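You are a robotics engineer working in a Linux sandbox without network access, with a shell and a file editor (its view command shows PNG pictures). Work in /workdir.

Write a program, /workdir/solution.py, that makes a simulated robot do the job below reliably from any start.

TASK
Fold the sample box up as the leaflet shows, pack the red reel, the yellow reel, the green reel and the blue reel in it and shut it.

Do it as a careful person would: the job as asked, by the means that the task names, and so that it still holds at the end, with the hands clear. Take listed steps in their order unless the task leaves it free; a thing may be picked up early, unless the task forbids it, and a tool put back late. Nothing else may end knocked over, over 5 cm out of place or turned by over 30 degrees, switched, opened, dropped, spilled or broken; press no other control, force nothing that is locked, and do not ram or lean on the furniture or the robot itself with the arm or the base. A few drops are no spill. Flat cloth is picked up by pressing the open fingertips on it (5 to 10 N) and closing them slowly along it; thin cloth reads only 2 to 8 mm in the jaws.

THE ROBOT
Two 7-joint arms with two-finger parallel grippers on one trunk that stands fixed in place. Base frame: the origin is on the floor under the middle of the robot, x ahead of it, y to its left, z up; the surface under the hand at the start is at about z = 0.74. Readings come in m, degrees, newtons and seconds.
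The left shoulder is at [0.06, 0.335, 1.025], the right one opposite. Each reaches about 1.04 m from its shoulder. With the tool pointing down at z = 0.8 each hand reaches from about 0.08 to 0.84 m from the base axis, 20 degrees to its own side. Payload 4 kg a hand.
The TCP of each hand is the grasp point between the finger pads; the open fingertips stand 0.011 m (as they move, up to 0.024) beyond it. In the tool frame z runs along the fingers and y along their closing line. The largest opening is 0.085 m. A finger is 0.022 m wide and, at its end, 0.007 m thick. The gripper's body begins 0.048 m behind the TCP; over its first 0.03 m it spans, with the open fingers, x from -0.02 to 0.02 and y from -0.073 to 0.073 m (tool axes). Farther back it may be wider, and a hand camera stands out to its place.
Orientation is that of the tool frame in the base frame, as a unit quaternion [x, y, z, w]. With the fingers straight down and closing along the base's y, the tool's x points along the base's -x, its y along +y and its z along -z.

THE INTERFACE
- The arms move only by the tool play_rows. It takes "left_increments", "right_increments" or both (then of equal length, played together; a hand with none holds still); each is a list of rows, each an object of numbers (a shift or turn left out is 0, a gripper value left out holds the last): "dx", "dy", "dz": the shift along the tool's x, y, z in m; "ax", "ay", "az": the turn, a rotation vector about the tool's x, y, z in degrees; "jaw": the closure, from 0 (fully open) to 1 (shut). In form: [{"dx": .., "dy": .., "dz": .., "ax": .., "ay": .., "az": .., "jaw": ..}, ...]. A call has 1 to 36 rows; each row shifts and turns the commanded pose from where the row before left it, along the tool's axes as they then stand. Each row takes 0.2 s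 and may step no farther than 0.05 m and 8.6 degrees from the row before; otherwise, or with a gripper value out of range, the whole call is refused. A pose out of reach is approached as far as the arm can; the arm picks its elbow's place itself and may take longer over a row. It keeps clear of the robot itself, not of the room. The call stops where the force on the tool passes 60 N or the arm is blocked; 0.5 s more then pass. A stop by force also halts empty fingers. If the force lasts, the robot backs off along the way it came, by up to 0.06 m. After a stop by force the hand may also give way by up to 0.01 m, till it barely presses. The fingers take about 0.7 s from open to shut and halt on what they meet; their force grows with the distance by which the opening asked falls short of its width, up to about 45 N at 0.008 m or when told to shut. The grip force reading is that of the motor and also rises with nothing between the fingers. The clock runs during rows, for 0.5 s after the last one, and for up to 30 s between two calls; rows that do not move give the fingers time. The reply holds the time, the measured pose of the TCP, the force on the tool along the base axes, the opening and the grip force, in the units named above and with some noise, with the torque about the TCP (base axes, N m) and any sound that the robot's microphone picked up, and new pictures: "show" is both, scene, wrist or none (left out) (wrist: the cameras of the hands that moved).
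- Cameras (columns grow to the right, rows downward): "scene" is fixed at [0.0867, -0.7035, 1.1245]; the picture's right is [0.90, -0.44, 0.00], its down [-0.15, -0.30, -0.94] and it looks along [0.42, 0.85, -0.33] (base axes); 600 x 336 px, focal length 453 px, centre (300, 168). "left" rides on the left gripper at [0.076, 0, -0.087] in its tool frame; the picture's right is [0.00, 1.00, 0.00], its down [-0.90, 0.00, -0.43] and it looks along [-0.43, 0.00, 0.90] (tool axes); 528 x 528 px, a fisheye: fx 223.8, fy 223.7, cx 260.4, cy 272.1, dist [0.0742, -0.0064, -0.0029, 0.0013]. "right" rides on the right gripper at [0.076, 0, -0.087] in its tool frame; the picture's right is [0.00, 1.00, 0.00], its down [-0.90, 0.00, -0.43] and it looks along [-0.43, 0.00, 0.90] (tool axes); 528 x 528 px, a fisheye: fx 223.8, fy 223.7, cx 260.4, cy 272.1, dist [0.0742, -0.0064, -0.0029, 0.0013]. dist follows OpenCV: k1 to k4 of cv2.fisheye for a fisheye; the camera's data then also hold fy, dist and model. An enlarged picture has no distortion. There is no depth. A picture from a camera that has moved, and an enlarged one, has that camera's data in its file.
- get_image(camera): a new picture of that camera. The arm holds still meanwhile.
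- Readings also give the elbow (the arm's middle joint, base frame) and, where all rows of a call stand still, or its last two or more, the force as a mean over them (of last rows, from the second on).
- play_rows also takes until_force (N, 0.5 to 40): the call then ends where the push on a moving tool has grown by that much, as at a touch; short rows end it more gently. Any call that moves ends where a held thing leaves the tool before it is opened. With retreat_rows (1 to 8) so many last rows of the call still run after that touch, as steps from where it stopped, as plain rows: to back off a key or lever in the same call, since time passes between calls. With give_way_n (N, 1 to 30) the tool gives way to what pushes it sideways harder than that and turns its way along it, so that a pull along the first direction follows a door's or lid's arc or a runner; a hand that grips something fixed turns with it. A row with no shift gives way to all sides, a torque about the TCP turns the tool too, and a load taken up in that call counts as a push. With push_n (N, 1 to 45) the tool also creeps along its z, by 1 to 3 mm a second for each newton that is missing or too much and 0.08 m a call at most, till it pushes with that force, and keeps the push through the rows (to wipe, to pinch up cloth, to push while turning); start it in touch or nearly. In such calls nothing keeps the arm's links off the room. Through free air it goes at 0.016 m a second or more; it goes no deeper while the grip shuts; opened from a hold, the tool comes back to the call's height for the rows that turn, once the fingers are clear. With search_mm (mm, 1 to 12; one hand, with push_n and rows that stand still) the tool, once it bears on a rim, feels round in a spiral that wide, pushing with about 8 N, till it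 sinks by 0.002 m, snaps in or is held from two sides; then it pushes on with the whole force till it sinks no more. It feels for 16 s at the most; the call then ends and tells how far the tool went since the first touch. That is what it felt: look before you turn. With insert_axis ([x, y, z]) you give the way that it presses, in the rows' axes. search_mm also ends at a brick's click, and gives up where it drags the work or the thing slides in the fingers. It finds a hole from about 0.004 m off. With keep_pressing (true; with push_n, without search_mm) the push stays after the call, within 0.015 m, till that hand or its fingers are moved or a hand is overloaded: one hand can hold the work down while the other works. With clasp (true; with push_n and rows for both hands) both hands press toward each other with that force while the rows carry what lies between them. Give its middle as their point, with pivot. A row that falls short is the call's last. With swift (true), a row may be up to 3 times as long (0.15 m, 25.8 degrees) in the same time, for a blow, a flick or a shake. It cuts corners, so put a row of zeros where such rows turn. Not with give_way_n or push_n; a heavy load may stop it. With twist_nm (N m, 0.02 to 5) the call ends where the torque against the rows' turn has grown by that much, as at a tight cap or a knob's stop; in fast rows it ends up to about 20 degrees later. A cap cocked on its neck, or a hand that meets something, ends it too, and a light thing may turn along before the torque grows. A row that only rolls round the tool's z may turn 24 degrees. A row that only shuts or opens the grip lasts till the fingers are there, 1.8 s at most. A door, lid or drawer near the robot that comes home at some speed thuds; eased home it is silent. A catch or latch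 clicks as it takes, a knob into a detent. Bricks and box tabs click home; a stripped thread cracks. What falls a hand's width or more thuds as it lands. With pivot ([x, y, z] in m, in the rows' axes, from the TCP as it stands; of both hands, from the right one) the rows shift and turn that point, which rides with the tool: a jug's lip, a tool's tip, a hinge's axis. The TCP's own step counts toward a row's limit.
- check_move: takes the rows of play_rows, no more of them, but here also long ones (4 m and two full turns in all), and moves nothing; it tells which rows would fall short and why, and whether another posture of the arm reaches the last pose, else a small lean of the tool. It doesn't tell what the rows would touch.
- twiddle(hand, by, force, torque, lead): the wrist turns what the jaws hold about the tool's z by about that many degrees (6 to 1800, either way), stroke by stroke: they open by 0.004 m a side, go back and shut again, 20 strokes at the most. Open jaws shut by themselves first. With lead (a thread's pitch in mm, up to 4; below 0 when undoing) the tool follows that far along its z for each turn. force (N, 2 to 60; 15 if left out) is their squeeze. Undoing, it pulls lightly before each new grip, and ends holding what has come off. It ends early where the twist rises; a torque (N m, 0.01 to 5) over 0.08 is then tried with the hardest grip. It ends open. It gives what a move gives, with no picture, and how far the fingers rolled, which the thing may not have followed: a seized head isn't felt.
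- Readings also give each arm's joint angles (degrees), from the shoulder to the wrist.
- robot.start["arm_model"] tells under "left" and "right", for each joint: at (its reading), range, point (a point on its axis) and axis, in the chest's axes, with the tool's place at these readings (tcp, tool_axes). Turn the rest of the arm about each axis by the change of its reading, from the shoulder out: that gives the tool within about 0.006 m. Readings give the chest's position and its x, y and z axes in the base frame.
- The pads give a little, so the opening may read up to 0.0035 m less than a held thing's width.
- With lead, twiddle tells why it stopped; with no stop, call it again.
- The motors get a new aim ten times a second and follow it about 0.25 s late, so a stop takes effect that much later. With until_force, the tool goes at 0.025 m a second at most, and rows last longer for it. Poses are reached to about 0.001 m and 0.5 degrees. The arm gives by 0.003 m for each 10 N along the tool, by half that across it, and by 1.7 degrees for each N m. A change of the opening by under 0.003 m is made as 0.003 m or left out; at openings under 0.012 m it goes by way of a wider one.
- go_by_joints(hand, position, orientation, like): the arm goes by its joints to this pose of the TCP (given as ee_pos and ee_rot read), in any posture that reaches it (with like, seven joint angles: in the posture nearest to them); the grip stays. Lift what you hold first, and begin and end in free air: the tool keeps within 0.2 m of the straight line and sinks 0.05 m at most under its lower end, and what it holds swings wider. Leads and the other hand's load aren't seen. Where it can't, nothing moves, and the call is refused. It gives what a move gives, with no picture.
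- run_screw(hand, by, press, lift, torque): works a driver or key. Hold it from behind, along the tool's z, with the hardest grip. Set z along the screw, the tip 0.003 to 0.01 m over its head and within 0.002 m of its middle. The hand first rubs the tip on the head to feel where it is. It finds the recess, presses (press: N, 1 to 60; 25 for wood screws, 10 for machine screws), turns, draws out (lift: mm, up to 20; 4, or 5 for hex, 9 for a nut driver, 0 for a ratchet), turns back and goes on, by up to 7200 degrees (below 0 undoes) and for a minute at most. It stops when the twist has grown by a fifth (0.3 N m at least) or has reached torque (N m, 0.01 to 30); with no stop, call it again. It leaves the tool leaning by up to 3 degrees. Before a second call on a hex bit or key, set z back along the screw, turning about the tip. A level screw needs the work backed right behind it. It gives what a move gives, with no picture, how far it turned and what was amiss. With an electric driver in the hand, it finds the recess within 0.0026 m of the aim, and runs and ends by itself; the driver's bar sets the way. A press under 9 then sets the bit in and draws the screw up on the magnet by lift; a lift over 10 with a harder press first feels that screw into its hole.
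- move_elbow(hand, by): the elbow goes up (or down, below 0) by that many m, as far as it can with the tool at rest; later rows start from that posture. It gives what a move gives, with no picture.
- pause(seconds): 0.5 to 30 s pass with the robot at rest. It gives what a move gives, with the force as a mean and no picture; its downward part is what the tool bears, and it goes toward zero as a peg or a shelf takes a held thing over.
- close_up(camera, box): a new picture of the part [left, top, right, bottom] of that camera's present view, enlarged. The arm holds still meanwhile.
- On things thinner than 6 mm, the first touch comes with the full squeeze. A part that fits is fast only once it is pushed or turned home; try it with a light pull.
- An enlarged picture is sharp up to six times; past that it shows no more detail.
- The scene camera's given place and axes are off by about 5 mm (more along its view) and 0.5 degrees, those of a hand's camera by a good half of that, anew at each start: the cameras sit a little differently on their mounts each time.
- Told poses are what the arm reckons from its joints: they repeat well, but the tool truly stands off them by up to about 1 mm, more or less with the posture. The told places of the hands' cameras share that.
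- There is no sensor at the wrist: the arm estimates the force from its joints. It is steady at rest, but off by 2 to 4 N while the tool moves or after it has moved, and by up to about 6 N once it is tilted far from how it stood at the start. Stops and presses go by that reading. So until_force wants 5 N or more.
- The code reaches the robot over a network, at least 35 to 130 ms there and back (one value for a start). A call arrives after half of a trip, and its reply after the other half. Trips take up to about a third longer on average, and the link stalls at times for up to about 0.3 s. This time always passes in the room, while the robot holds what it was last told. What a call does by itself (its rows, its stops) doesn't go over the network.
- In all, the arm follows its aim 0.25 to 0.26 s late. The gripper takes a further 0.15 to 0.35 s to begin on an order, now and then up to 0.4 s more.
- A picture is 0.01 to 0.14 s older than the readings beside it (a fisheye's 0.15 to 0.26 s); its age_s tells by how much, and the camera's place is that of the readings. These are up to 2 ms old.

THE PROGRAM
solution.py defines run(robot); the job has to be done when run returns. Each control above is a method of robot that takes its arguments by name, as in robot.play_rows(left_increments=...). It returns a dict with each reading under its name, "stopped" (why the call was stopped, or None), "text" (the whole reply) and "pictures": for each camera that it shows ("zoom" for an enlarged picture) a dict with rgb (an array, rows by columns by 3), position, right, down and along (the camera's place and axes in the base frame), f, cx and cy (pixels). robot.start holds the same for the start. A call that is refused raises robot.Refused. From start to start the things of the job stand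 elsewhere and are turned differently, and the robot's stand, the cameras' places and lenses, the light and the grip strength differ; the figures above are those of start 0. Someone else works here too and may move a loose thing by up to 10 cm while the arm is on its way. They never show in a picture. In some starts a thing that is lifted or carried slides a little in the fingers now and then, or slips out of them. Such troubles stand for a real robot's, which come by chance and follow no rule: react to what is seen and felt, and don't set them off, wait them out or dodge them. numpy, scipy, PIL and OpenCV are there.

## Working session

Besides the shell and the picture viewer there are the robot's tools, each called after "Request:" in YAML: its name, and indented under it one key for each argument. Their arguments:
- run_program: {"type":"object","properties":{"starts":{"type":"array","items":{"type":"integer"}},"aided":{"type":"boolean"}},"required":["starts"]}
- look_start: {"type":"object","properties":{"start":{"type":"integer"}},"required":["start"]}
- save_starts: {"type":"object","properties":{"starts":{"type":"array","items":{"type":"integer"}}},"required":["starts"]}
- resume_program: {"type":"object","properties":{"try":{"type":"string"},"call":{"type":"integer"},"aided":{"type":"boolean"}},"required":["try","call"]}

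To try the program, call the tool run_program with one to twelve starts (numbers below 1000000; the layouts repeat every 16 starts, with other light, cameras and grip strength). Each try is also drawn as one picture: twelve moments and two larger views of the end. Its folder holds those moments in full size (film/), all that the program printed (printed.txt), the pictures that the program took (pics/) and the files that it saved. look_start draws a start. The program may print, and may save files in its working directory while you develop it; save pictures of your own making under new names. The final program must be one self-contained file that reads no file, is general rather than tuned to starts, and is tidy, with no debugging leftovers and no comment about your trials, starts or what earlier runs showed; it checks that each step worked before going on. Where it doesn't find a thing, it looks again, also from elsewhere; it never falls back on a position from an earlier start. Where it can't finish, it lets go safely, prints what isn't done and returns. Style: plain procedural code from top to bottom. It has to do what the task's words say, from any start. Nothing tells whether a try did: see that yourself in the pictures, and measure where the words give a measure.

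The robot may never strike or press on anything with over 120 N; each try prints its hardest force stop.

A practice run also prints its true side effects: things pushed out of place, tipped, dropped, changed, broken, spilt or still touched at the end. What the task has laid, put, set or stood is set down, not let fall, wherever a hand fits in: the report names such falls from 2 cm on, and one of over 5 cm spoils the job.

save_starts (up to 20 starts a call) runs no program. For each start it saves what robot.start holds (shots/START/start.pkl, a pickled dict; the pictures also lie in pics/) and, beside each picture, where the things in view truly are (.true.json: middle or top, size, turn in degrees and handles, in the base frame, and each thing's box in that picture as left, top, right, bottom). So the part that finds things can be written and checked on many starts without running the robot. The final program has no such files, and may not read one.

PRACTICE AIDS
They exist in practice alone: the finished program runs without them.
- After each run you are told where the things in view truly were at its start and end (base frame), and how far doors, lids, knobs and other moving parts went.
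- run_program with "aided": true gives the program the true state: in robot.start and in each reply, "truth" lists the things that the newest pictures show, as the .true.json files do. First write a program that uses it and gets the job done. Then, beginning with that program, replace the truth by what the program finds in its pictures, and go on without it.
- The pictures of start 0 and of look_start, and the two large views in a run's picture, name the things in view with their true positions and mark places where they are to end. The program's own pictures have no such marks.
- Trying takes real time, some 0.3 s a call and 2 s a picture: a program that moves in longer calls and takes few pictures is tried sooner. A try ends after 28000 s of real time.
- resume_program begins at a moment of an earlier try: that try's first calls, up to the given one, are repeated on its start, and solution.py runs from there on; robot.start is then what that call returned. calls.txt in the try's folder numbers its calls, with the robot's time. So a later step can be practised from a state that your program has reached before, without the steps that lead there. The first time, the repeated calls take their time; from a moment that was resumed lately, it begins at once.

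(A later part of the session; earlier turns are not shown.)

View /workdir/runs/068_start108/film.png

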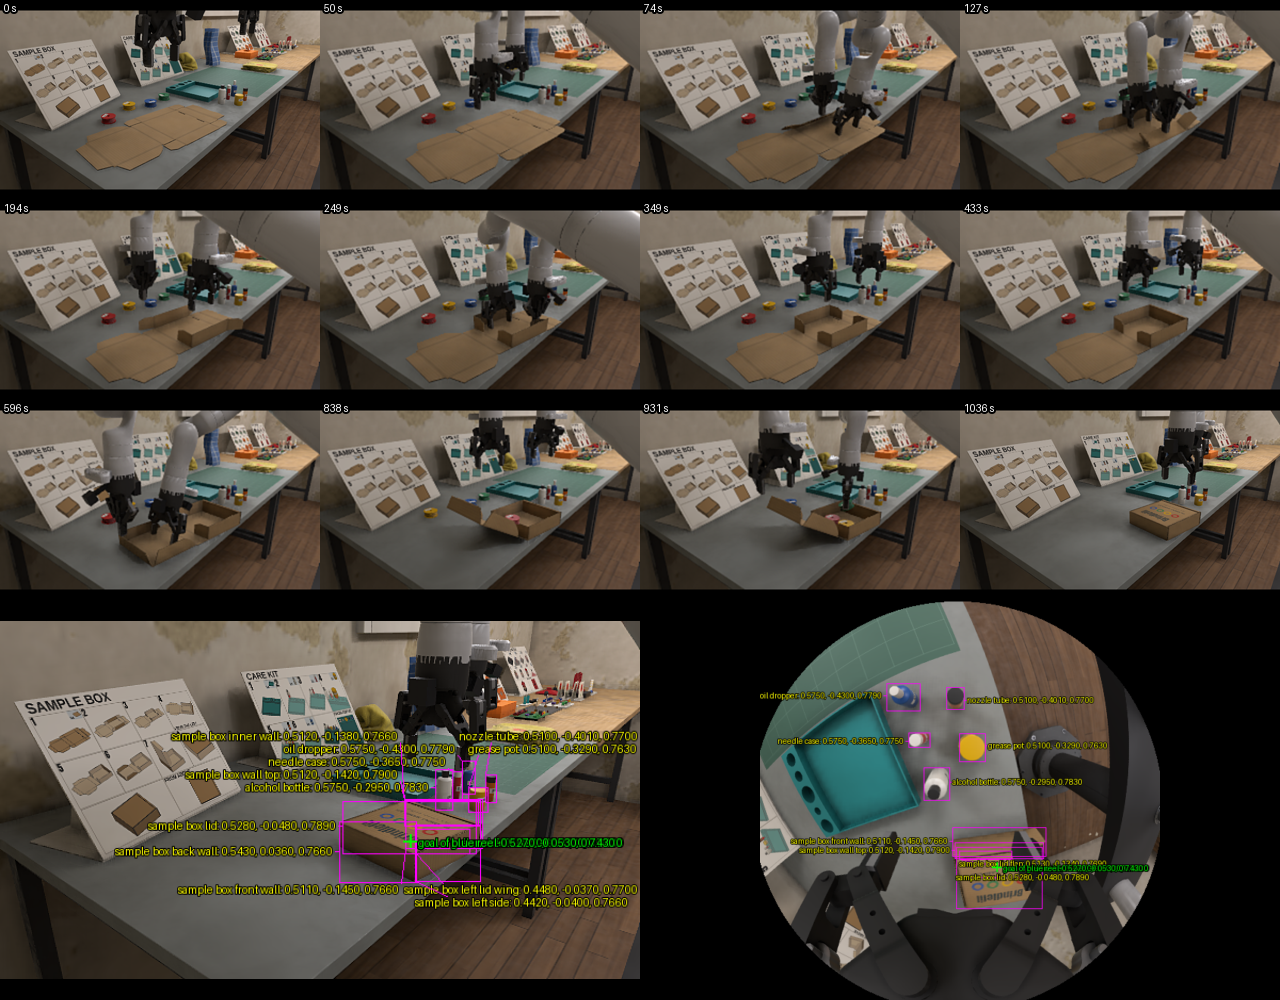

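```bash
cd /workdir; ls runs/068_start108 runs/068_start108/film; ls runs/068_start108/pics | tail -20
```

```text
runs/068_start108:
calls.txt
film
film.png
pics
printed.txt
solution.py

runs/068_start108/film:
00_0s.png
01_50s.png
02_74s.png
03_127s.png
04_194s.png
05_249s.png
06_349s.png
07_433s.png
08_596s.png
09_838s.png
10_931s.png
11_1036s.png
443_right.json
443_right.png
446_right.json
446_right.png
448_right.json
448_right.png
453_left.json
453_left.png
454_right.json
454_right.png
460_right.json
460_right.png
463_left.json
463_left.png
469_left.json
469_left.png
470_right.json
470_right.png
491_left.json
491_left.png
```

```bash
cd /workdir && cat > chk.py <<'E'
"""chk.py RUN: montage of the look into the packed box (4th last picture) and the end of each try"""
import sys,glob,os
from PIL import Image,ImageDraw
ds=sorted(glob.glob('runs/%s_*'%sys.argv[1]))
W=Image.new('RGB',(4*420,((len(ds)+3)//4)*200))
for i,d in enumerate(ds):
    ps=sorted(glob.glob(d+'/pics/*_left.png'),key=lambda p:int(os.path.basename(p).split('_')[0]))
    a=Image.open(ps[-3]).crop((150,60,380,290)).resize((200,200))
    b=Image.open(ps[-1]).crop((110,0,410,300)).resize((200,200))
    x,y=i%4*420,i//4*200
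    W.paste(a,(x,y));W.paste(b,(x+200,y));ImageDraw.Draw(W).text((x+3,y+3),d.split('start')[1],fill=(255,255,0))
W.save('chk_%s.png'%sys.argv[1])
E
python chk.py 068
```

```text
(no output)
```

View /workdir/chk_068.png

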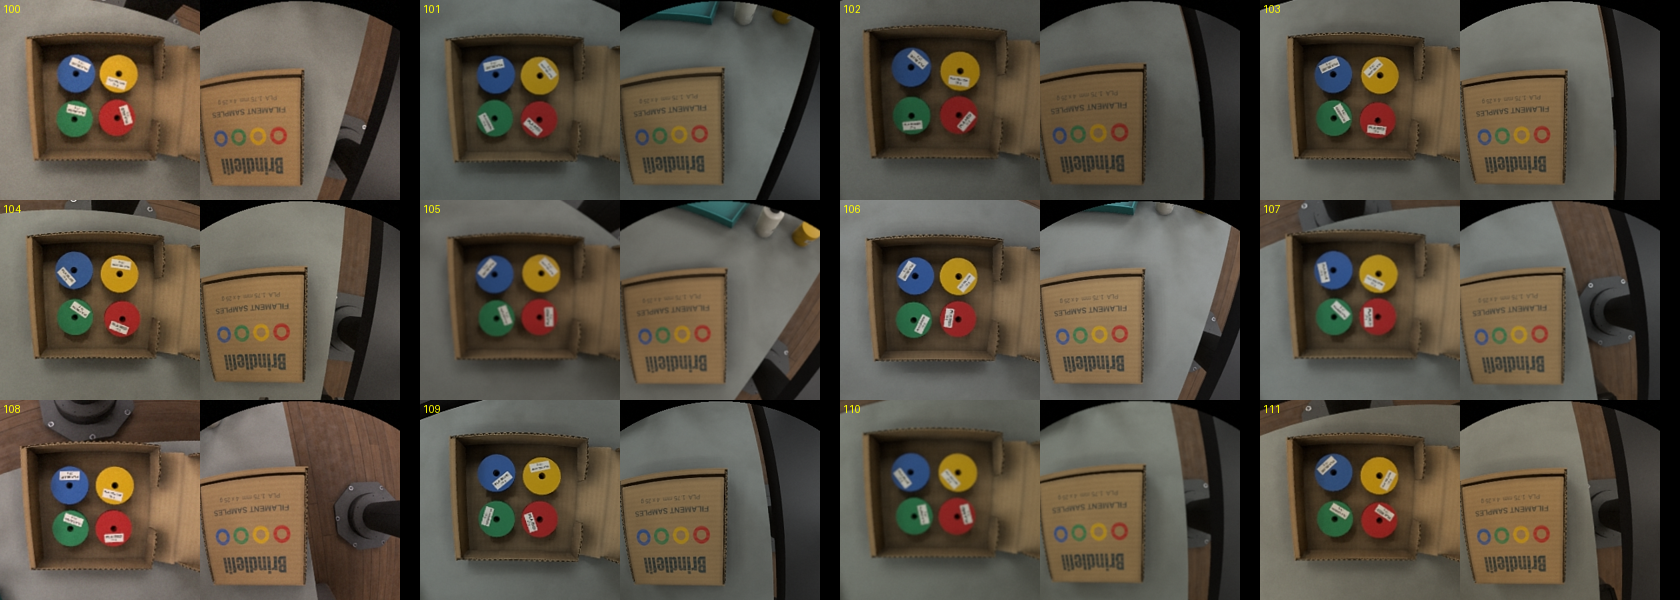

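Request:
run_program:
  starts: [112,113,114,115,2016,3121,4722,5843,61324,77781,88894,912345]

```text
start 112: the program ran to its end; ended at 892 s after 388 calls; force stops 0; side effects: none; picture: runs/069_start112/film.png
truly, at the start (base frame, m): sample box middle [0.367, -0.054, 0.741], turned 9.0 degrees; red reel middle [0.508, 0.183, 0.751], turned 90.0 degrees; sample box inside top [0.366, -0.052, 0.743], turned 9.0 degrees; yellow reel middle [0.581, 0.046, 0.751], turned -98.0 degrees; green reel middle [0.58, -0.049, 0.751], turned 155.0 degrees; blue reel middle [0.583, -0.174, 0.751], turned 90.0 degrees; sample box right lid wing middle [0.428, 0.189, 0.741], turned to 0.0 degrees (shut 90.0, open 0.0); sample box right back ear middle [0.457, 0.078, 0.741], turned to 0.0 degrees (shut 90.0, open 0.0); sample box inner wall middle [0.394, -0.222, 0.741], turned to 0.0 degrees (shut 90.0, open 0.0); alcohol bottle middle [0.325, -0.345, 0.783], turned -90.0 degrees; sample box wall top middle [0.39, -0.195, 0.741], turned to -0.0 degrees (shut 90.0, open 0.0); sample box right front ear middle [0.495, -0.152, 0.741], turned to -0.0 degrees (shut 90.0, open 0.0); sample box lid middle [0.33, 0.169, 0.741], turned to 0.0 degrees (shut 90.0, open 0.0); sample box front wall middle [0.385, -0.168, 0.741], turned to -0.0 degrees (shut 90.0, open 0.0); teal caddy middle [0.495, -0.415, 0.753], turned -90.0 degrees; sample box back wall middle [0.348, 0.06, 0.741], turned to -0.0 degrees (shut 90.0, open 0.0)
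truly, at the end (base frame, m): sample box middle [0.367, -0.063, 0.741], turned 9.0 degrees; sample box inside top [0.367, -0.061, 0.743], turned 9.0 degrees; sample box left lid wing middle [0.287, -0.071, 0.77], turned to 93.5 degrees (shut 90.0, open 0.0); sample box lid middle [0.366, -0.056, 0.789], turned to 93.2 degrees (shut 90.0, open 0.0); sample box left side middle [0.282, -0.075, 0.766], turned to 91.2 degrees (shut 90.0, open 0.0); sample box back wall middle [0.353, 0.029, 0.766], turned to 87.4 degrees (shut 90.0, open 0.0); sample box wall top middle [0.38, -0.15, 0.789], turned to 91.1 degrees (shut 90.0, open 0.0); alcohol bottle middle [0.325, -0.345, 0.783], turned -90.0 degrees; sample box front wall middle [0.381, -0.153, 0.766], turned to 89.4 degrees (shut 90.0, open 0.0); sample box inner wall middle [0.38, -0.146, 0.766], turned to 88.0 degrees (shut 90.0, open 0.0); sample box lid flap middle [0.379, -0.142, 0.768], turned to 86.4 degrees (shut 90.0, open 0.0); sample box right lid wing middle [0.446, -0.046, 0.77], turned to 95.8 degrees (shut 90.0, open 0.0); teal caddy middle [0.495, -0.415, 0.753], turned -90.0 degrees; sample box right side middle [0.452, -0.05, 0.766], turned to 90.5 degrees (shut 90.0, open 0.0); needle case middle [0.325, -0.415, 0.775], turned -90.0 degrees; grease pot middle [0.26, -0.379, 0.763], turned -90.0 degrees
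truly, parts that move: sample box right lid wing turns from 90 (shut) to 0 (open) degrees: 0 at the start, 0 to 161.3 on the way, 95.8 at the end; sample box right back ear turns from 90 (shut) to 0 (open) degrees: 0 at the start, -68.2 to 146.2 on the way, 89.4 at the end; sample box inner wall turns from 90 (shut) to 0 (open) degrees: 0 at the start, 0 to 108.9 on the way, 88 at the end; sample box wall top turns from 90 (shut) to 0 (open) degrees: -0 at the start, -0 to 98.7 on the way, 91.1 at the end; sample box right front ear turns from 90 (shut) to 0 (open) degrees: -0 at the start, -68.2 to 145.9 on the way, 89.6 at the end; sample box lid turns from 90 (shut) to 0 (open) degrees: 0 at the start, -1.4 to 93.2 on the way, 93.2 at the end; sample box front wall turns from 90 (shut) to 0 (open) degrees: -0 at the start, -0.1 to 90.5 on the way, 89.4 at the end; sample box back wall turns from 90 (shut) to 0 (open) degrees: -0 at the start, -0.2 to 90.5 on the way, 87.4 at the end
The box is folded, packed and shut.

start 113: the program ran to its end; ended at 904 s after 401 calls; force stops 0; side effects: none; picture: runs/069_start113/film.png
truly, at the start (base frame, m): sample box middle [0.427, 0.02, 0.741], turned -11.0 degrees; red reel middle [0.677, 0.248, 0.751], turned 167.0 degrees; sample box inside top [0.427, 0.021, 0.743], turned -11.0 degrees; yellow reel middle [0.658, 0.148, 0.751], turned -145.0 degrees; green reel middle [0.641, 0.023, 0.751], turned -56.0 degrees; blue reel middle [0.652, -0.066, 0.751], turned 68.0 degrees; sample box lid middle [0.469, 0.242, 0.741], turned to 0.0 degrees (shut 90.0, open 0.0); sample box right front ear middle [0.513, -0.116, 0.741], turned to -0.0 degrees (shut 90.0, open 0.0); sample box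 right lid wing middle [0.569, 0.226, 0.741], turned to 0.0 degrees (shut 90.0, open 0.0); sample box lid flap middle [0.489, 0.346, 0.741], turned to 0.0 degrees (shut 90.0, open 0.0); sample box left lid wing middle [0.371, 0.264, 0.741], turned to 0.0 degrees (shut 90.0, open 0.0); sample box back wall middle [0.449, 0.134, 0.741], turned to -0.0 degrees (shut 90.0, open 0.0); sample box inner wall middle [0.395, -0.147, 0.741], turned to 0.0 degrees (shut 90.0, open 0.0); sample box wall top middle [0.4, -0.121, 0.741], turned to -0.0 degrees (shut 90.0, open 0.0); sample box front wall middle [0.405, -0.094, 0.741], turned to -0.0 degrees (shut 90.0, open 0.0); alcohol bottle middle [0.375, -0.295, 0.783], turned -90.0 degrees
truly, at the end (base frame, m): sample box middle [0.415, -0.047, 0.741], turned -11.0 degrees; sample box inside top [0.415, -0.045, 0.743], turned -11.0 degrees; alcohol bottle middle [0.375, -0.295, 0.783], turned -90.0 degrees; sample box left lid wing middle [0.337, -0.027, 0.77], turned to 93.8 degrees (shut 90.0, open 0.0); sample box lid middle [0.416, -0.04, 0.789], turned to 93.0 degrees (shut 90.0, open 0.0); sample box left side middle [0.33, -0.03, 0.766], turned to 90.0 degrees (shut 90.0, open 0.0); needle case middle [0.375, -0.365, 0.775], turned -90.0 degrees; sample box back wall middle [0.433, 0.044, 0.766], turned to 87.4 degrees (shut 90.0, open 0.0); sample box wall top middle [0.398, -0.134, 0.79], turned to 89.1 degrees (shut 90.0, open 0.0); grease pot middle [0.31, -0.329, 0.763], turned -90.0 degrees; sample box front wall middle [0.397, -0.137, 0.766], turned to 89.4 degrees (shut 90.0, open 0.0); sample box inner wall middle [0.399, -0.13, 0.766], turned to 90.1 degrees (shut 90.0, open 0.0); sample box lid flap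 middle [0.399, -0.125, 0.769], turned to 86.6 degrees (shut 90.0, open 0.0); oil dropper middle [0.375, -0.43, 0.779], turned -90.0 degrees; sample box right lid wing middle [0.494, -0.058, 0.77], turned to 95.9 degrees (shut 90.0, open 0.0); nozzle tube middle [0.31, -0.401, 0.77], turned -90.0 degrees
truly, parts that move: sample box lid turns from 90 (shut) to 0 (open) degrees: 0 at the start, -1.1 to 93 on the way, 93 at the end; sample box right front ear turns from 90 (shut) to 0 (open) degrees: -0 at the start, -49.9 to 146.9 on the way, 89.6 at the end; sample box right lid wing turns from 90 (shut) to 0 (open) degrees: 0 at the start, 0 to 160.7 on the way, 95.9 at the end; sample box lid flap turns from 90 (shut) to 0 (open) degrees: 0 at the start, 0 to 127.3 on the way, 86.6 at the end; sample box left lid wing turns from 90 (shut) to 0 (open) degrees: 0 at the start, 0 to 157.3 on the way, 93.8 at the end; sample box back wall turns from 90 (shut) to 0 (open) degrees: -0 at the start, -0.2 to 90.5 on the way, 87.4 at the end; sample box inner wall turns from 90 (shut) to 0 (open) degrees: 0 at the start, 0 to 108.9 on the way, 90.1 at the end; sample box wall top turns from 90 (shut) to 0 (open) degrees: -0 at the start, -0 to 98.3 on the way, 89.1 at the end
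The box is folded, packed and shut.

start 114: the program ran to its end; ended at 898 s after 382 calls; force stops 0; side effects: none; picture: runs/069_start114/film.png
truly, at the start (base frame, m): sample box middle [0.358, 0.0, 0.741], turned -4.0 degrees; red reel middle [0.584, 0.208, 0.751], turned 168.0 degrees; sample box inside top [0.358, 0.002, 0.743], turned -4.0 degrees; yellow reel middle [0.64, 0.115, 0.751], turned 159.0 degrees; green reel middle [0.606, -0.054, 0.751], turned -44.0 degrees; blue reel middle [0.558, -0.195, 0.751], turned -69.0 degrees; sample box right front ear middle [0.46, -0.125, 0.741], turned to -0.0 degrees (shut 90.0, open 0.0); sample box inner wall middle [0.346, -0.17, 0.741], turned to 0.0 degrees (shut 90.0, open 0.0); sample box wall top middle [0.348, -0.143, 0.741], turned to -0.0 degrees (shut 90.0, open 0.0); sample box right lid wing middle [0.474, 0.222, 0.741], turned to 0.0 degrees (shut 90.0, open 0.0); sample box front wall middle [0.35, -0.115, 0.741], turned to -0.0 degrees (shut 90.0, open 0.0); sample box right side middle [0.468, -0.008, 0.741], turned to 0.0 degrees (shut 90.0, open 0.0); sample box right back ear middle [0.476, 0.107, 0.741], turned to 0.0 degrees (shut 90.0, open 0.0); alcohol bottle middle [0.325, -0.345, 0.783], turned -90.0 degrees; teal caddy middle [0.495, -0.415, 0.753], turned -90.0 degrees; sample box lid middle [0.374, 0.226, 0.741], turned to 0.0 degrees (shut 90.0, open 0.0)
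truly, at the end (base frame, m): sample box middle [0.357, 0.001, 0.741], turned -4.0 degrees; sample box inside top [0.358, 0.002, 0.743], turned -4.0 degrees; sample box left lid wing middle [0.277, 0.011, 0.77], turned to 93.8 degrees (shut 90.0, open 0.0); sample box lid middle [0.358, 0.008, 0.789], turned to 92.8 degrees (shut 90.0, open 0.0); sample box left side middle [0.271, 0.007, 0.766], turned to 89.8 degrees (shut 90.0, open 0.0); sample box back wall middle [0.364, 0.093, 0.766], turned to 87.4 degrees (shut 90.0, open 0.0); sample box wall top middle [0.351, -0.088, 0.789], turned to 90.8 degrees (shut 90.0, open 0.0); alcohol bottle middle [0.325, -0.345, 0.783], turned -90.0 degrees; sample box front wall middle [0.35, -0.091, 0.766], turned to 89.4 degrees (shut 90.0, open 0.0); sample box lid flap middle [0.351, -0.079, 0.769], turned to 86.8 degrees (shut 90.0, open 0.0); sample box inner wall middle [0.351, -0.084, 0.766], turned to 88.3 degrees (shut 90.0, open 0.0); sample box right lid wing middle [0.437, -0.001, 0.77], turned to 96.2 degrees (shut 90.0, open 0.0); sample box right side middle [0.443, -0.006, 0.766], turned to 90.9 degrees (shut 90.0, open 0.0); needle case middle [0.325, -0.415, 0.775], turned -90.0 degrees; grease pot middle [0.26, -0.379, 0.763], turned -90.0 degrees; teal caddy middle [0.495, -0.415, 0.753], turned -90.0 degrees
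truly, parts that move: sample box right front ear turns from 90 (shut) to 0 (open) degrees: -0 at the start, -68.1 to 146.7 on the way, 89.6 at the end; sample box inner wall turns from 90 (shut) to 0 (open) degrees: 0 at the start, 0 to 108.4 on the way, 88.3 at the end; sample box wall top turns from 90 (shut) to 0 (open) degrees: -0 at the start, -0 to 98.6 on the way, 90.8 at the end; sample box right lid wing turns from 90 (shut) to 0 (open) degrees: 0 at the start, 0 to 161.2 on the way, 96.2 at the end; sample box front wall turns from 90 (shut) to 0 (open) degrees: -0 at the start, -0.1 to 90.6 on the way, 89.4 at the end; sample box right side turns from 90 (shut) to 0 (open) degrees: 0 at the start, 0 to 157.6 on the way, 90.9 at the end; sample box right back ear turns from 90 (shut) to 0 (open) degrees: 0 at the start, -68 to 145.4 on the way, 89.5 at the end; sample box lid turns from 90 (shut) to 0 (open) degrees: 0 at the start, -1.1 to 92.8 on the way, 92.8 at the end
The box is folded, packed and shut.

start 115: the program ran to its end; ended at 915 s after 388 calls; force stops 0; side effects: none; picture: runs/069_start115/film.png
truly, at the start (base frame, m): sample box middle [0.434, 0.024, 0.741], turned 11.0 degrees; red reel middle [0.67, 0.212, 0.751], turned 172.0 degrees; sample box inside top [0.434, 0.026, 0.743], turned 11.0 degrees; yellow reel middle [0.678, 0.049, 0.751], turned -103.0 degrees; green reel middle [0.711, -0.079, 0.751], turned 58.0 degrees; blue reel middle [0.728, -0.227, 0.751], turned 155.0 degrees; sample box inner wall middle [0.466, -0.143, 0.741], turned to 0.0 degrees (shut 90.0, open 0.0); sample box wall top middle [0.461, -0.116, 0.741], turned to -0.0 degrees (shut 90.0, open 0.0); sample box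 front wall middle [0.456, -0.089, 0.741], turned to -0.0 degrees (shut 90.0, open 0.0); sample box right front ear middle [0.565, -0.07, 0.741], turned to -0.0 degrees (shut 90.0, open 0.0); alcohol bottle middle [0.425, -0.345, 0.783], turned -90.0 degrees; sample box left front ear middle [0.348, -0.112, 0.741], turned to -0.0 degrees (shut 90.0, open 0.0); sample box right lid wing middle [0.491, 0.269, 0.741], turned to 0.0 degrees (shut 90.0, open 0.0); needle case middle [0.425, -0.415, 0.775], turned -90.0 degrees; sample box lid middle [0.392, 0.247, 0.741], turned to 0.0 degrees (shut 90.0, open 0.0); grease pot middle [0.36, -0.379, 0.763], turned -90.0 degrees
truly, at the end (base frame, m): sample box middle [0.442, -0.014, 0.741], turned 10.0 degrees; sample box inside top [0.442, -0.012, 0.743], turned 10.0 degrees; sample box left lid wing middle [0.362, -0.024, 0.77], turned to 93.4 degrees (shut 90.0, open 0.0); sample box lid middle [0.441, -0.007, 0.789], turned to 92.9 degrees (shut 90.0, open 0.0); sample box left side middle [0.357, -0.029, 0.766], turned to 89.8 degrees (shut 90.0, open 0.0); sample box back wall middle [0.426, 0.077, 0.766], turned to 87.4 degrees (shut 90.0, open 0.0); sample box wall top middle [0.458, -0.101, 0.79], turned to 90.0 degrees (shut 90.0, open 0.0); sample box front wall middle [0.458, -0.104, 0.766], turned to 89.4 degrees (shut 90.0, open 0.0); sample box lid flap middle [0.456, -0.093, 0.769], turned to 86.7 degrees (shut 90.0, open 0.0); sample box inner wall middle [0.457, -0.097, 0.766], turned to 89.2 degrees (shut 90.0, open 0.0); alcohol bottle middle [0.425, -0.345, 0.783], turned -90.0 degrees; sample box right lid wing middle [0.521, 0.004, 0.77], turned to 95.5 degrees (shut 90.0, open 0.0); sample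 box right side middle [0.528, 0.001, 0.766], turned to 89.8 degrees (shut 90.0, open 0.0); needle case middle [0.425, -0.415, 0.775], turned -90.0 degrees; teal caddy middle [0.595, -0.415, 0.753], turned -90.0 degrees; grease pot middle [0.36, -0.379, 0.763], turned -90.0 degrees
truly, parts that move: sample box inner wall turns from 90 (shut) to 0 (open) degrees: 0 at the start, 0 to 108.9 on the way, 89.2 at the end; sample box wall top turns from 90 (shut) to 0 (open) degrees: -0 at the start, -0 to 98.3 on the way, 90 at the end; sample box front wall turns from 90 (shut) to 0 (open) degrees: -0 at the start, -0 to 90.5 on the way, 89.4 at the end; sample box right front ear turns from 90 (shut) to 0 (open) degrees: -0 at the start, -46.4 to 146 on the way, 89.6 at the end; sample box left front ear turns from 90 (shut) to 0 (open) degrees: -0 at the start, -51.6 to 145.7 on the way, 89.6 at the end; sample box right lid wing turns from 90 (shut) to 0 (open) degrees: 0 at the start, 0 to 160 on the way, 95.5 at the end; sample box lid turns from 90 (shut) to 0 (open) degrees: 0 at the start, -1.2 to 92.9 on the way, 92.9 at the end; sample box back wall turns from 90 (shut) to 0 (open) degrees: -0 at the start, -0.2 to 90.5 on the way, 87.4 at the end
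The box is folded, packed and shut.

start 2016: the program ran to its end; ended at 899 s after 385 calls; force stops 0; side effects: none; picture: runs/069_start2016/film.png
truly, at the start (base frame, m): sample box middle [0.367, -0.054, 0.741], turned 9.0 degrees; red reel middle [0.508, 0.183, 0.751], turned 90.0 degrees; sample box inside top [0.366, -0.052, 0.743], turned 9.0 degrees; yellow reel middle [0.581, 0.046, 0.751], turned -98.0 degrees; green reel middle [0.58, -0.049, 0.751], turned 155.0 degrees; blue reel middle [0.583, -0.174, 0.751], turned 90.0 degrees; teal caddy middle [0.495, -0.415, 0.753], turned -90.0 degrees; sample box right front ear middle [0.495, -0.152, 0.741], turned to -0.0 degrees (shut 90.0, open 0.0); sample box inner wall middle [0.394, -0.222, 0.741], turned to 0.0 degrees (shut 90.0, open 0.0); sample box right lid wing middle [0.428, 0.189, 0.741], turned to 0.0 degrees (shut 90.0, open 0.0); alcohol bottle middle [0.325, -0.345, 0.783], turned -90.0 degrees; sample box wall top middle [0.39, -0.195, 0.741], turned to -0.0 degrees (shut 90.0, open 0.0); sample box right back ear middle [0.457, 0.078, 0.741], turned to 0.0 degrees (shut 90.0, open 0.0); sample box front wall middle [0.385, -0.168, 0.741], turned to -0.0 degrees (shut 90.0, open 0.0); needle case middle [0.325, -0.415, 0.775], turned -90.0 degrees; sample box lid middle [0.33, 0.169, 0.741], turned to 0.0 degrees (shut 90.0, open 0.0)
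truly, at the end (base frame, m): sample box middle [0.37, -0.063, 0.741], turned 9.0 degrees; sample box inside top [0.369, -0.061, 0.743], turned 9.0 degrees; sample box lid middle [0.369, -0.056, 0.786], turned to 94.6 degrees (shut 90.0, open 0.0); sample box left lid wing middle [0.289, -0.071, 0.767], turned to 92.6 degrees (shut 90.0, open 0.0); sample box left side middle [0.285, -0.076, 0.766], turned to 91.4 degrees (shut 90.0, open 0.0); sample box back wall middle [0.355, 0.029, 0.766], turned to 87.5 degrees (shut 90.0, open 0.0); sample box wall top middle [0.383, -0.15, 0.79], turned to 90.5 degrees (shut 90.0, open 0.0); alcohol bottle middle [0.325, -0.345, 0.783], turned -90.0 degrees; sample box front wall middle [0.384, -0.154, 0.766], turned to 89.4 degrees (shut 90.0, open 0.0); sample box inner wall middle [0.383, -0.147, 0.766], turned to 88.6 degrees (shut 90.0, open 0.0); sample box lid flap middle [0.382, -0.142, 0.763], turned to 85.1 degrees (shut 90.0, open 0.0); sample box right lid wing middle [0.448, -0.046, 0.768], turned to 95.4 degrees (shut 90.0, open 0.0); teal caddy middle [0.495, -0.415, 0.753], turned -90.0 degrees; sample box right side middle [0.455, -0.049, 0.766], turned to 90.2 degrees (shut 90.0, open 0.0); needle case middle [0.325, -0.415, 0.775], turned -90.0 degrees; grease pot middle [0.26, -0.379, 0.763], turned -90.0 degrees
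truly, parts that move: sample box right front ear turns from 90 (shut) to 0 (open) degrees: -0 at the start, -68.7 to 145.2 on the way, 89.6 at the end; sample box inner wall turns from 90 (shut) to 0 (open) degrees: 0 at the start, 0 to 109.1 on the way, 88.6 at the end; sample box right lid wing turns from 90 (shut) to 0 (open) degrees: 0 at the start, 0 to 159.9 on the way, 95.4 at the end; sample box wall top turns from 90 (shut) to 0 (open) degrees: -0 at the start, -0 to 98.7 on the way, 90.5 at the end; sample box right back ear turns from 90 (shut) to 0 (open) degrees: 0 at the start, -68.7 to 146.1 on the way, 89.4 at the end; sample box front wall turns from 90 (shut) to 0 (open) degrees: -0 at the start, -0 to 90.6 on the way, 89.4 at the end; sample box lid turns from 90 (shut) to 0 (open) degrees: 0 at the start, -1.2 to 94.6 on the way, 94.6 at the end; sample box back wall turns from 90 (shut) to 0 (open) degrees: -0 at the start, -0.2 to 90.5 on the way, 87.5 at the end
The box is folded, packed and shut.

start 3121: the program ran to its end; ended at 998 s after 425 calls; force stops 0; side effects: none; picture: runs/069_start3121/film.png
truly, at the start (base frame, m): sample box middle [0.427, 0.02, 0.741], turned -11.0 degrees; red reel middle [0.677, 0.248, 0.751], turned 167.0 degrees; sample box inside top [0.427, 0.021, 0.743], turned -11.0 degrees; yellow reel middle [0.658, 0.148, 0.751], turned -145.0 degrees; green reel middle [0.641, 0.023, 0.751], turned -56.0 degrees; blue reel middle [0.652, -0.066, 0.751], turned 68.0 degrees; sample box right front ear middle [0.513, -0.116, 0.741], turned to -0.0 degrees (shut 90.0, open 0.0); sample box lid middle [0.469, 0.242, 0.741], turned to 0.0 degrees (shut 90.0, open 0.0); sample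 box lid flap middle [0.489, 0.346, 0.741], turned to 0.0 degrees (shut 90.0, open 0.0); sample box left lid wing middle [0.371, 0.264, 0.741], turned to 0.0 degrees (shut 90.0, open 0.0); alcohol bottle middle [0.375, -0.295, 0.783], turned -90.0 degrees; sample box inner wall middle [0.395, -0.147, 0.741], turned to 0.0 degrees (shut 90.0, open 0.0); sample box right lid wing middle [0.569, 0.226, 0.741], turned to 0.0 degrees (shut 90.0, open 0.0); sample box wall top middle [0.4, -0.121, 0.741], turned to -0.0 degrees (shut 90.0, open 0.0); sample box front wall middle [0.405, -0.094, 0.741], turned to -0.0 degrees (shut 90.0, open 0.0); sample box back wall middle [0.449, 0.134, 0.741], turned to -0.0 degrees (shut 90.0, open 0.0)
truly, at the end (base frame, m): sample box middle [0.413, -0.047, 0.741], turned -11.0 degrees; sample box inside top [0.414, -0.045, 0.743], turned -11.0 degrees; alcohol bottle middle [0.375, -0.295, 0.783], turned -90.0 degrees; sample box left lid wing middle [0.335, -0.027, 0.77], turned to 95.4 degrees (shut 90.0, open 0.0); sample box lid middle [0.415, -0.04, 0.788], turned to 93.3 degrees (shut 90.0, open 0.0); sample box left side middle [0.328, -0.03, 0.766], turned to 89.7 degrees (shut 90.0, open 0.0); needle case middle [0.375, -0.365, 0.775], turned -90.0 degrees; sample box wall top middle [0.396, -0.133, 0.79], turned to 90.1 degrees (shut 90.0, open 0.0); grease pot middle [0.31, -0.329, 0.763], turned -90.0 degrees; sample box front wall middle [0.396, -0.137, 0.766], turned to 89.4 degrees (shut 90.0, open 0.0); oil dropper middle [0.375, -0.43, 0.779], turned -90.0 degrees; sample box inner wall middle [0.397, -0.13, 0.766], turned to 89.1 degrees (shut 90.0, open 0.0); sample box lid flap middle [0.398, -0.125, 0.768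], turned to 86.4 degrees (shut 90.0, open 0.0); sample box right lid wing middle [0.493, -0.058, 0.77], turned to 95.0 degrees (shut 90.0, open 0.0); nozzle tube middle [0.31, -0.401, 0.77], turned -90.0 degrees; sample box right side middle [0.498, -0.063, 0.766], turned to 90.2 degrees (shut 90.0, open 0.0)
truly, parts that move: sample box right front ear turns from 90 (shut) to 0 (open) degrees: -0 at the start, -58.3 to 146.3 on the way, 89.6 at the end; sample box lid turns from 90 (shut) to 0 (open) degrees: 0 at the start, -1.7 to 93.3 on the way, 93.3 at the end; sample box lid flap turns from 90 (shut) to 0 (open) degrees: 0 at the start, 0 to 125.2 on the way, 86.4 at the end; sample box left lid wing turns from 90 (shut) to 0 (open) degrees: 0 at the start, 0 to 159.9 on the way, 95.4 at the end; sample box inner wall turns from 90 (shut) to 0 (open) degrees: 0 at the start, 0 to 106.7 on the way, 89.1 at the end; sample box right lid wing turns from 90 (shut) to 0 (open) degrees: 0 at the start, 0 to 159.2 on the way, 95 at the end; sample box wall top turns from 90 (shut) to 0 (open) degrees: -0 at the start, -0 to 98.3 on the way, 90.1 at the end; sample box front wall turns from 90 (shut) to 0 (open) degrees: -0 at the start, -0.1 to 90.6 on the way, 89.4 at the end
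setback: stopped in row 4 (right hand): the held thing left the tool; the commanded pose is now the measured one
The box is folded, packed and shut.

start 4722: the program ran to its end; ended at 889 s after 381 calls; force stops 0; side effects: none; picture: runs/069_start4722/film.png
truly, at the start (base frame, m): sample box middle [0.358, 0.0, 0.741], turned -4.0 degrees; red reel middle [0.584, 0.208, 0.751], turned 168.0 degrees; sample box inside top [0.358, 0.002, 0.743], turned -4.0 degrees; yellow reel middle [0.64, 0.115, 0.751], turned 159.0 degrees; green reel middle [0.606, -0.054, 0.751], turned -44.0 degrees; blue reel middle [0.558, -0.195, 0.751], turned -69.0 degrees; sample box right lid wing middle [0.474, 0.222, 0.741], turned to 0.0 degrees (shut 90.0, open 0.0); sample box right back ear middle [0.476, 0.107, 0.741], turned to 0.0 degrees (shut 90.0, open 0.0); sample box lid middle [0.374, 0.226, 0.741], turned to 0.0 degrees (shut 90.0, open 0.0); sample box back wall middle [0.366, 0.116, 0.741], turned to -0.0 degrees (shut 90.0, open 0.0); sample box lid flap middle [0.381, 0.332, 0.741], turned to 0.0 degrees (shut 90.0, open 0.0); sample box right front ear middle [0.46, -0.125, 0.741], turned to -0.0 degrees (shut 90.0, open 0.0); sample box right side middle [0.468, -0.008, 0.741], turned to 0.0 degrees (shut 90.0, open 0.0); sample box inner wall middle [0.346, -0.17, 0.741], turned to 0.0 degrees (shut 90.0, open 0.0); alcohol bottle middle [0.325, -0.345, 0.783], turned -90.0 degrees; sample box wall top middle [0.348, -0.143, 0.741], turned to -0.0 degrees (shut 90.0, open 0.0)
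truly, at the end (base frame, m): sample box middle [0.36, 0.004, 0.741], turned -5.0 degrees; sample box inside top [0.36, 0.005, 0.743], turned -5.0 degrees; sample box left lid wing middle [0.28, 0.014, 0.77], turned to 94.3 degrees (shut 90.0, open 0.0); sample box lid middle [0.361, 0.011, 0.789], turned to 93.1 degrees (shut 90.0, open 0.0); sample box left side middle [0.274, 0.011, 0.766], turned to 89.6 degrees (shut 90.0, open 0.0); sample box wall top middle [0.353, -0.084, 0.789], turned to 90.8 degrees (shut 90.0, open 0.0); alcohol bottle middle [0.325, -0.345, 0.783], turned -90.0 degrees; sample box front wall middle [0.353, -0.088, 0.766], turned to 89.4 degrees (shut 90.0, open 0.0); sample box lid flap middle [0.354, -0.076, 0.768], turned to 86.5 degrees (shut 90.0, open 0.0); sample box inner wall middle [0.353, -0.081, 0.766], turned to 88.3 degrees (shut 90.0, open 0.0); sample box right lid wing middle [0.44, 0.002, 0.77], turned to 96.1 degrees (shut 90.0, open 0.0); sample box right side middle [0.446, -0.003, 0.766], turned to 89.8 degrees (shut 90.0, open 0.0); needle case middle [0.325, -0.415, 0.775], turned -90.0 degrees; grease pot middle [0.26, -0.379, 0.763], turned -90.0 degrees; teal caddy middle [0.495, -0.415, 0.753], turned -90.0 degrees; oil dropper middle [0.325, -0.48, 0.779], turned -90.0 degrees
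truly, parts that move: sample box right lid wing turns from 90 (shut) to 0 (open) degrees: 0 at the start, 0 to 161 on the way, 96.1 at the end; sample box right back ear turns from 90 (shut) to 0 (open) degrees: 0 at the start, -55.2 to 144.4 on the way, 89.4 at the end; sample box lid turns from 90 (shut) to 0 (open) degrees: 0 at the start, -2.7 to 93.1 on the way, 93.1 at the end; sample box back wall turns from 90 (shut) to 0 (open) degrees: -0 at the start, -0.2 to 90.5 on the way, 87.4 at the end; sample box lid flap turns from 90 (shut) to 0 (open) degrees: 0 at the start, 0 to 126.4 on the way, 86.5 at the end; sample box right front ear turns from 90 (shut) to 0 (open) degrees: -0 at the start, -55.2 to 146.1 on the way, 89.6 at the end; sample box right side turns from 90 (shut) to 0 (open) degrees: 0 at the start, 0 to 153.8 on the way, 89.8 at the end; sample box inner wall turns from 90 (shut) to 0 (open) degrees: 0 at the start, 0 to 109.7 on the way, 88.3 at the end
The box is folded, packed and shut.

start 5843: the program ran to its end; ended at 959 s after 416 calls; force stops 0; side effects: none; picture: runs/069_start5843/film.png
truly, at the start (base frame, m): sample box middle [0.434, 0.025, 0.741], turned 11.0 degrees; red reel middle [0.67, 0.212, 0.751], turned 172.0 degrees; sample box inside top [0.434, 0.026, 0.743], turned 11.0 degrees; yellow reel middle [0.678, 0.049, 0.751], turned -103.0 degrees; green reel middle [0.711, -0.079, 0.751], turned 58.0 degrees; blue reel middle [0.728, -0.227, 0.751], turned 155.0 degrees; sample box inner wall middle [0.466, -0.143, 0.741], turned to 0.0 degrees (shut 90.0, open 0.0); sample box wall top middle [0.461, -0.116, 0.741], turned to -0.0 degrees (shut 90.0, open 0.0); sample box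 front wall middle [0.456, -0.089, 0.741], turned to -0.0 degrees (shut 90.0, open 0.0); sample box left front ear middle [0.348, -0.111, 0.741], turned to -0.0 degrees (shut 90.0, open 0.0); sample box back wall middle [0.413, 0.138, 0.741], turned to -0.0 degrees (shut 90.0, open 0.0); sample box right front ear middle [0.565, -0.07, 0.741], turned to -0.0 degrees (shut 90.0, open 0.0); alcohol bottle middle [0.425, -0.345, 0.783], turned -90.0 degrees; sample box lid middle [0.392, 0.247, 0.741], turned to 0.0 degrees (shut 90.0, open 0.0); sample box right back ear middle [0.521, 0.158, 0.741], turned to 0.0 degrees (shut 90.0, open 0.0); sample box right lid wing middle [0.49, 0.269, 0.741], turned to 0.0 degrees (shut 90.0, open 0.0)
truly, at the end (base frame, m): sample box middle [0.44, -0.015, 0.741], turned 10.0 degrees; sample box inside top [0.439, -0.013, 0.743], turned 10.0 degrees; sample box left lid wing middle [0.36, -0.025, 0.77], turned to 94.2 degrees (shut 90.0, open 0.0); sample box lid middle [0.439, -0.008, 0.789], turned to 93.0 degrees (shut 90.0, open 0.0); sample box left side middle [0.354, -0.03, 0.766], turned to 89.8 degrees (shut 90.0, open 0.0); sample box back wall middle [0.424, 0.076, 0.766], turned to 87.4 degrees (shut 90.0, open 0.0); sample box wall top middle [0.455, -0.102, 0.79], turned to 89.2 degrees (shut 90.0, open 0.0); sample box front wall middle [0.456, -0.105, 0.766], turned to 89.4 degrees (shut 90.0, open 0.0); alcohol bottle middle [0.425, -0.345, 0.783], turned -90.0 degrees; sample box lid flap middle [0.454, -0.094, 0.769], turned to 86.7 degrees (shut 90.0, open 0.0); sample box inner wall middle [0.454, -0.098, 0.766], turned to 89.9 degrees (shut 90.0, open 0.0); sample box right lid wing middle [0.518, 0.003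, 0.77], turned to 95.7 degrees (shut 90.0, open 0.0); sample box right side middle [0.524, 0.0, 0.766], turned to 91.4 degrees (shut 90.0, open 0.0); needle case middle [0.425, -0.415, 0.775], turned -90.0 degrees; teal caddy middle [0.595, -0.415, 0.753], turned -90.0 degrees; grease pot middle [0.36, -0.379, 0.763], turned -90.0 degrees
truly, parts that move: sample box inner wall turns from 90 (shut) to 0 (open) degrees: 0 at the start, 0 to 109.5 on the way, 89.9 at the end; sample box wall top turns from 90 (shut) to 0 (open) degrees: -0 at the start, -0 to 98.7 on the way, 89.2 at the end; sample box front wall turns from 90 (shut) to 0 (open) degrees: -0 at the start, -0 to 90.5 on the way, 89.4 at the end; sample box left front ear turns from 90 (shut) to 0 (open) degrees: -0 at the start, -39.4 to 146.4 on the way, 89.6 at the end; sample box back wall turns from 90 (shut) to 0 (open) degrees: -0 at the start, -0.2 to 90.5 on the way, 87.4 at the end; sample box right front ear turns from 90 (shut) to 0 (open) degrees: -0 at the start, -68.8 to 146.7 on the way, 89.6 at the end; sample box lid turns from 90 (shut) to 0 (open) degrees: 0 at the start, -1.3 to 93 on the way, 93 at the end; sample box right back ear turns from 90 (shut) to 0 (open) degrees: 0 at the start, -68.7 to 146.9 on the way, 89.5 at the end
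setback: the blue reel is not where it was
The box is folded, packed and shut.

start 61324: the program ran to its end; ended at 1026 s after 442 calls; force stops 0; side effects: none; picture: runs/069_start61324/film.png
truly, at the start (base frame, m): sample box middle [0.612, 0.008, 0.741], turned -9.0 degrees; red reel middle [0.818, 0.15, 0.751], turned 110.0 degrees; sample box inside top [0.612, 0.009, 0.743], turned -9.0 degrees; yellow reel middle [0.853, 0.01, 0.751], turned 96.0 degrees; green reel middle [0.812, -0.179, 0.751], turned 160.0 degrees; blue reel middle [0.806, -0.075, 0.751], turned -112.0 degrees; alcohol bottle middle [0.575, -0.295, 0.783], turned -90.0 degrees; grease pot middle [0.51, -0.329, 0.763], turned -90.0 degrees; needle case middle [0.575, -0.365, 0.775], turned -90.0 degrees; sample box inner wall middle [0.586, -0.16, 0.741], turned to 0.0 degrees (shut 90.0, open 0.0); nozzle tube middle [0.51, -0.401, 0.77], turned -90.0 degrees; sample box wall top middle [0.59, -0.134, 0.741], turned to -0.0 degrees (shut 90.0, open 0.0); sample box left front ear middle [0.485, -0.091, 0.741], turned to -0.0 degrees (shut 90.0, open 0.0); sample box left back ear middle [0.521, 0.139, 0.741], turned to 0.0 degrees (shut 90.0, open 0.0); sample box front wall middle [0.594, -0.107, 0.741], turned to -0.0 degrees (shut 90.0, open 0.0); oil dropper middle [0.575, -0.43, 0.779], turned -90.0 degrees
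truly, at the end (base frame, m): sample box middle [0.526, -0.055, 0.741], turned -11.0 degrees; sample box inside top [0.527, -0.053, 0.743], turned -11.0 degrees; alcohol bottle middle [0.575, -0.295, 0.783], turned -90.0 degrees; sample box left lid wing middle [0.447, -0.035, 0.77], turned to 92.7 degrees (shut 90.0, open 0.0); sample box lid middle [0.528, -0.048, 0.788], turned to 93.3 degrees (shut 90.0, open 0.0); sample box left side middle [0.441, -0.038, 0.766], turned to 89.8 degrees (shut 90.0, open 0.0); needle case middle [0.575, -0.365, 0.775], turned -90.0 degrees; grease pot middle [0.51, -0.329, 0.763], turned -90.0 degrees; sample box back wall middle [0.544, 0.036, 0.766], turned to 87.4 degrees (shut 90.0, open 0.0); nozzle tube middle [0.51, -0.401, 0.77], turned -90.0 degrees; sample box wall top middle [0.509, -0.141, 0.79], turned to 89.4 degrees (shut 90.0, open 0.0); oil dropper middle [0.575, -0.43, 0.779], turned -90.0 degrees; sample box front wall middle [0.509, -0.145, 0.766], turned to 89.4 degrees (shut 90.0, open 0.0); sample box lid flap middle [0.511, -0.133, 0.768], turned to 86.4 degrees (shut 90.0, open 0.0); sample box inner wall middle [0.51, -0.138, 0.766], turned to 89.8 degrees (shut 90.0, open 0.0); sample box right side middle [0.611, -0.071, 0.766], turned to 91.0 degrees (shut 90.0, open 0.0)
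truly, parts that move: sample box inner wall turns from 90 (shut) to 0 (open) degrees: 0 at the start, 0 to 109.2 on the way, 89.8 at the end; sample box wall top turns from 90 (shut) to 0 (open) degrees: -0 at the start, -0 to 98.5 on the way, 89.4 at the end; sample box left front ear turns from 90 (shut) to 0 (open) degrees: -0 at the start, -43.9 to 148.6 on the way, 89.6 at the end; sample box left back ear turns from 90 (shut) to 0 (open) degrees: 0 at the start, -43.9 to 147.4 on the way, 89.4 at the end; sample box front wall turns from 90 (shut) to 0 (open) degrees: -0 at the start, -0 to 90.6 on the way, 89.4 at the end; sample box lid turns from 90 (shut) to 0 (open) degrees: 0 at the start, -2.3 to 93.3 on the way, 93.3 at the end; sample box right lid wing turns from 90 (shut) to 0 (open) degrees: 0 at the start, 0 to 161.2 on the way, 95.9 at the end; sample box back wall turns from 90 (shut) to 0 (open) degrees: -0 at the start, -0.2 to 87.4 on the way, 87.4 at the end
the arm keeps its posture: it found no way there; nothing moved
setback: the blue reel is not where it was
The box is folded, packed and shut.

start 77781: the program ran to its end; ended at 870 s after 381 calls; force stops 0; side effects: none; picture: runs/069_start77781/film.png
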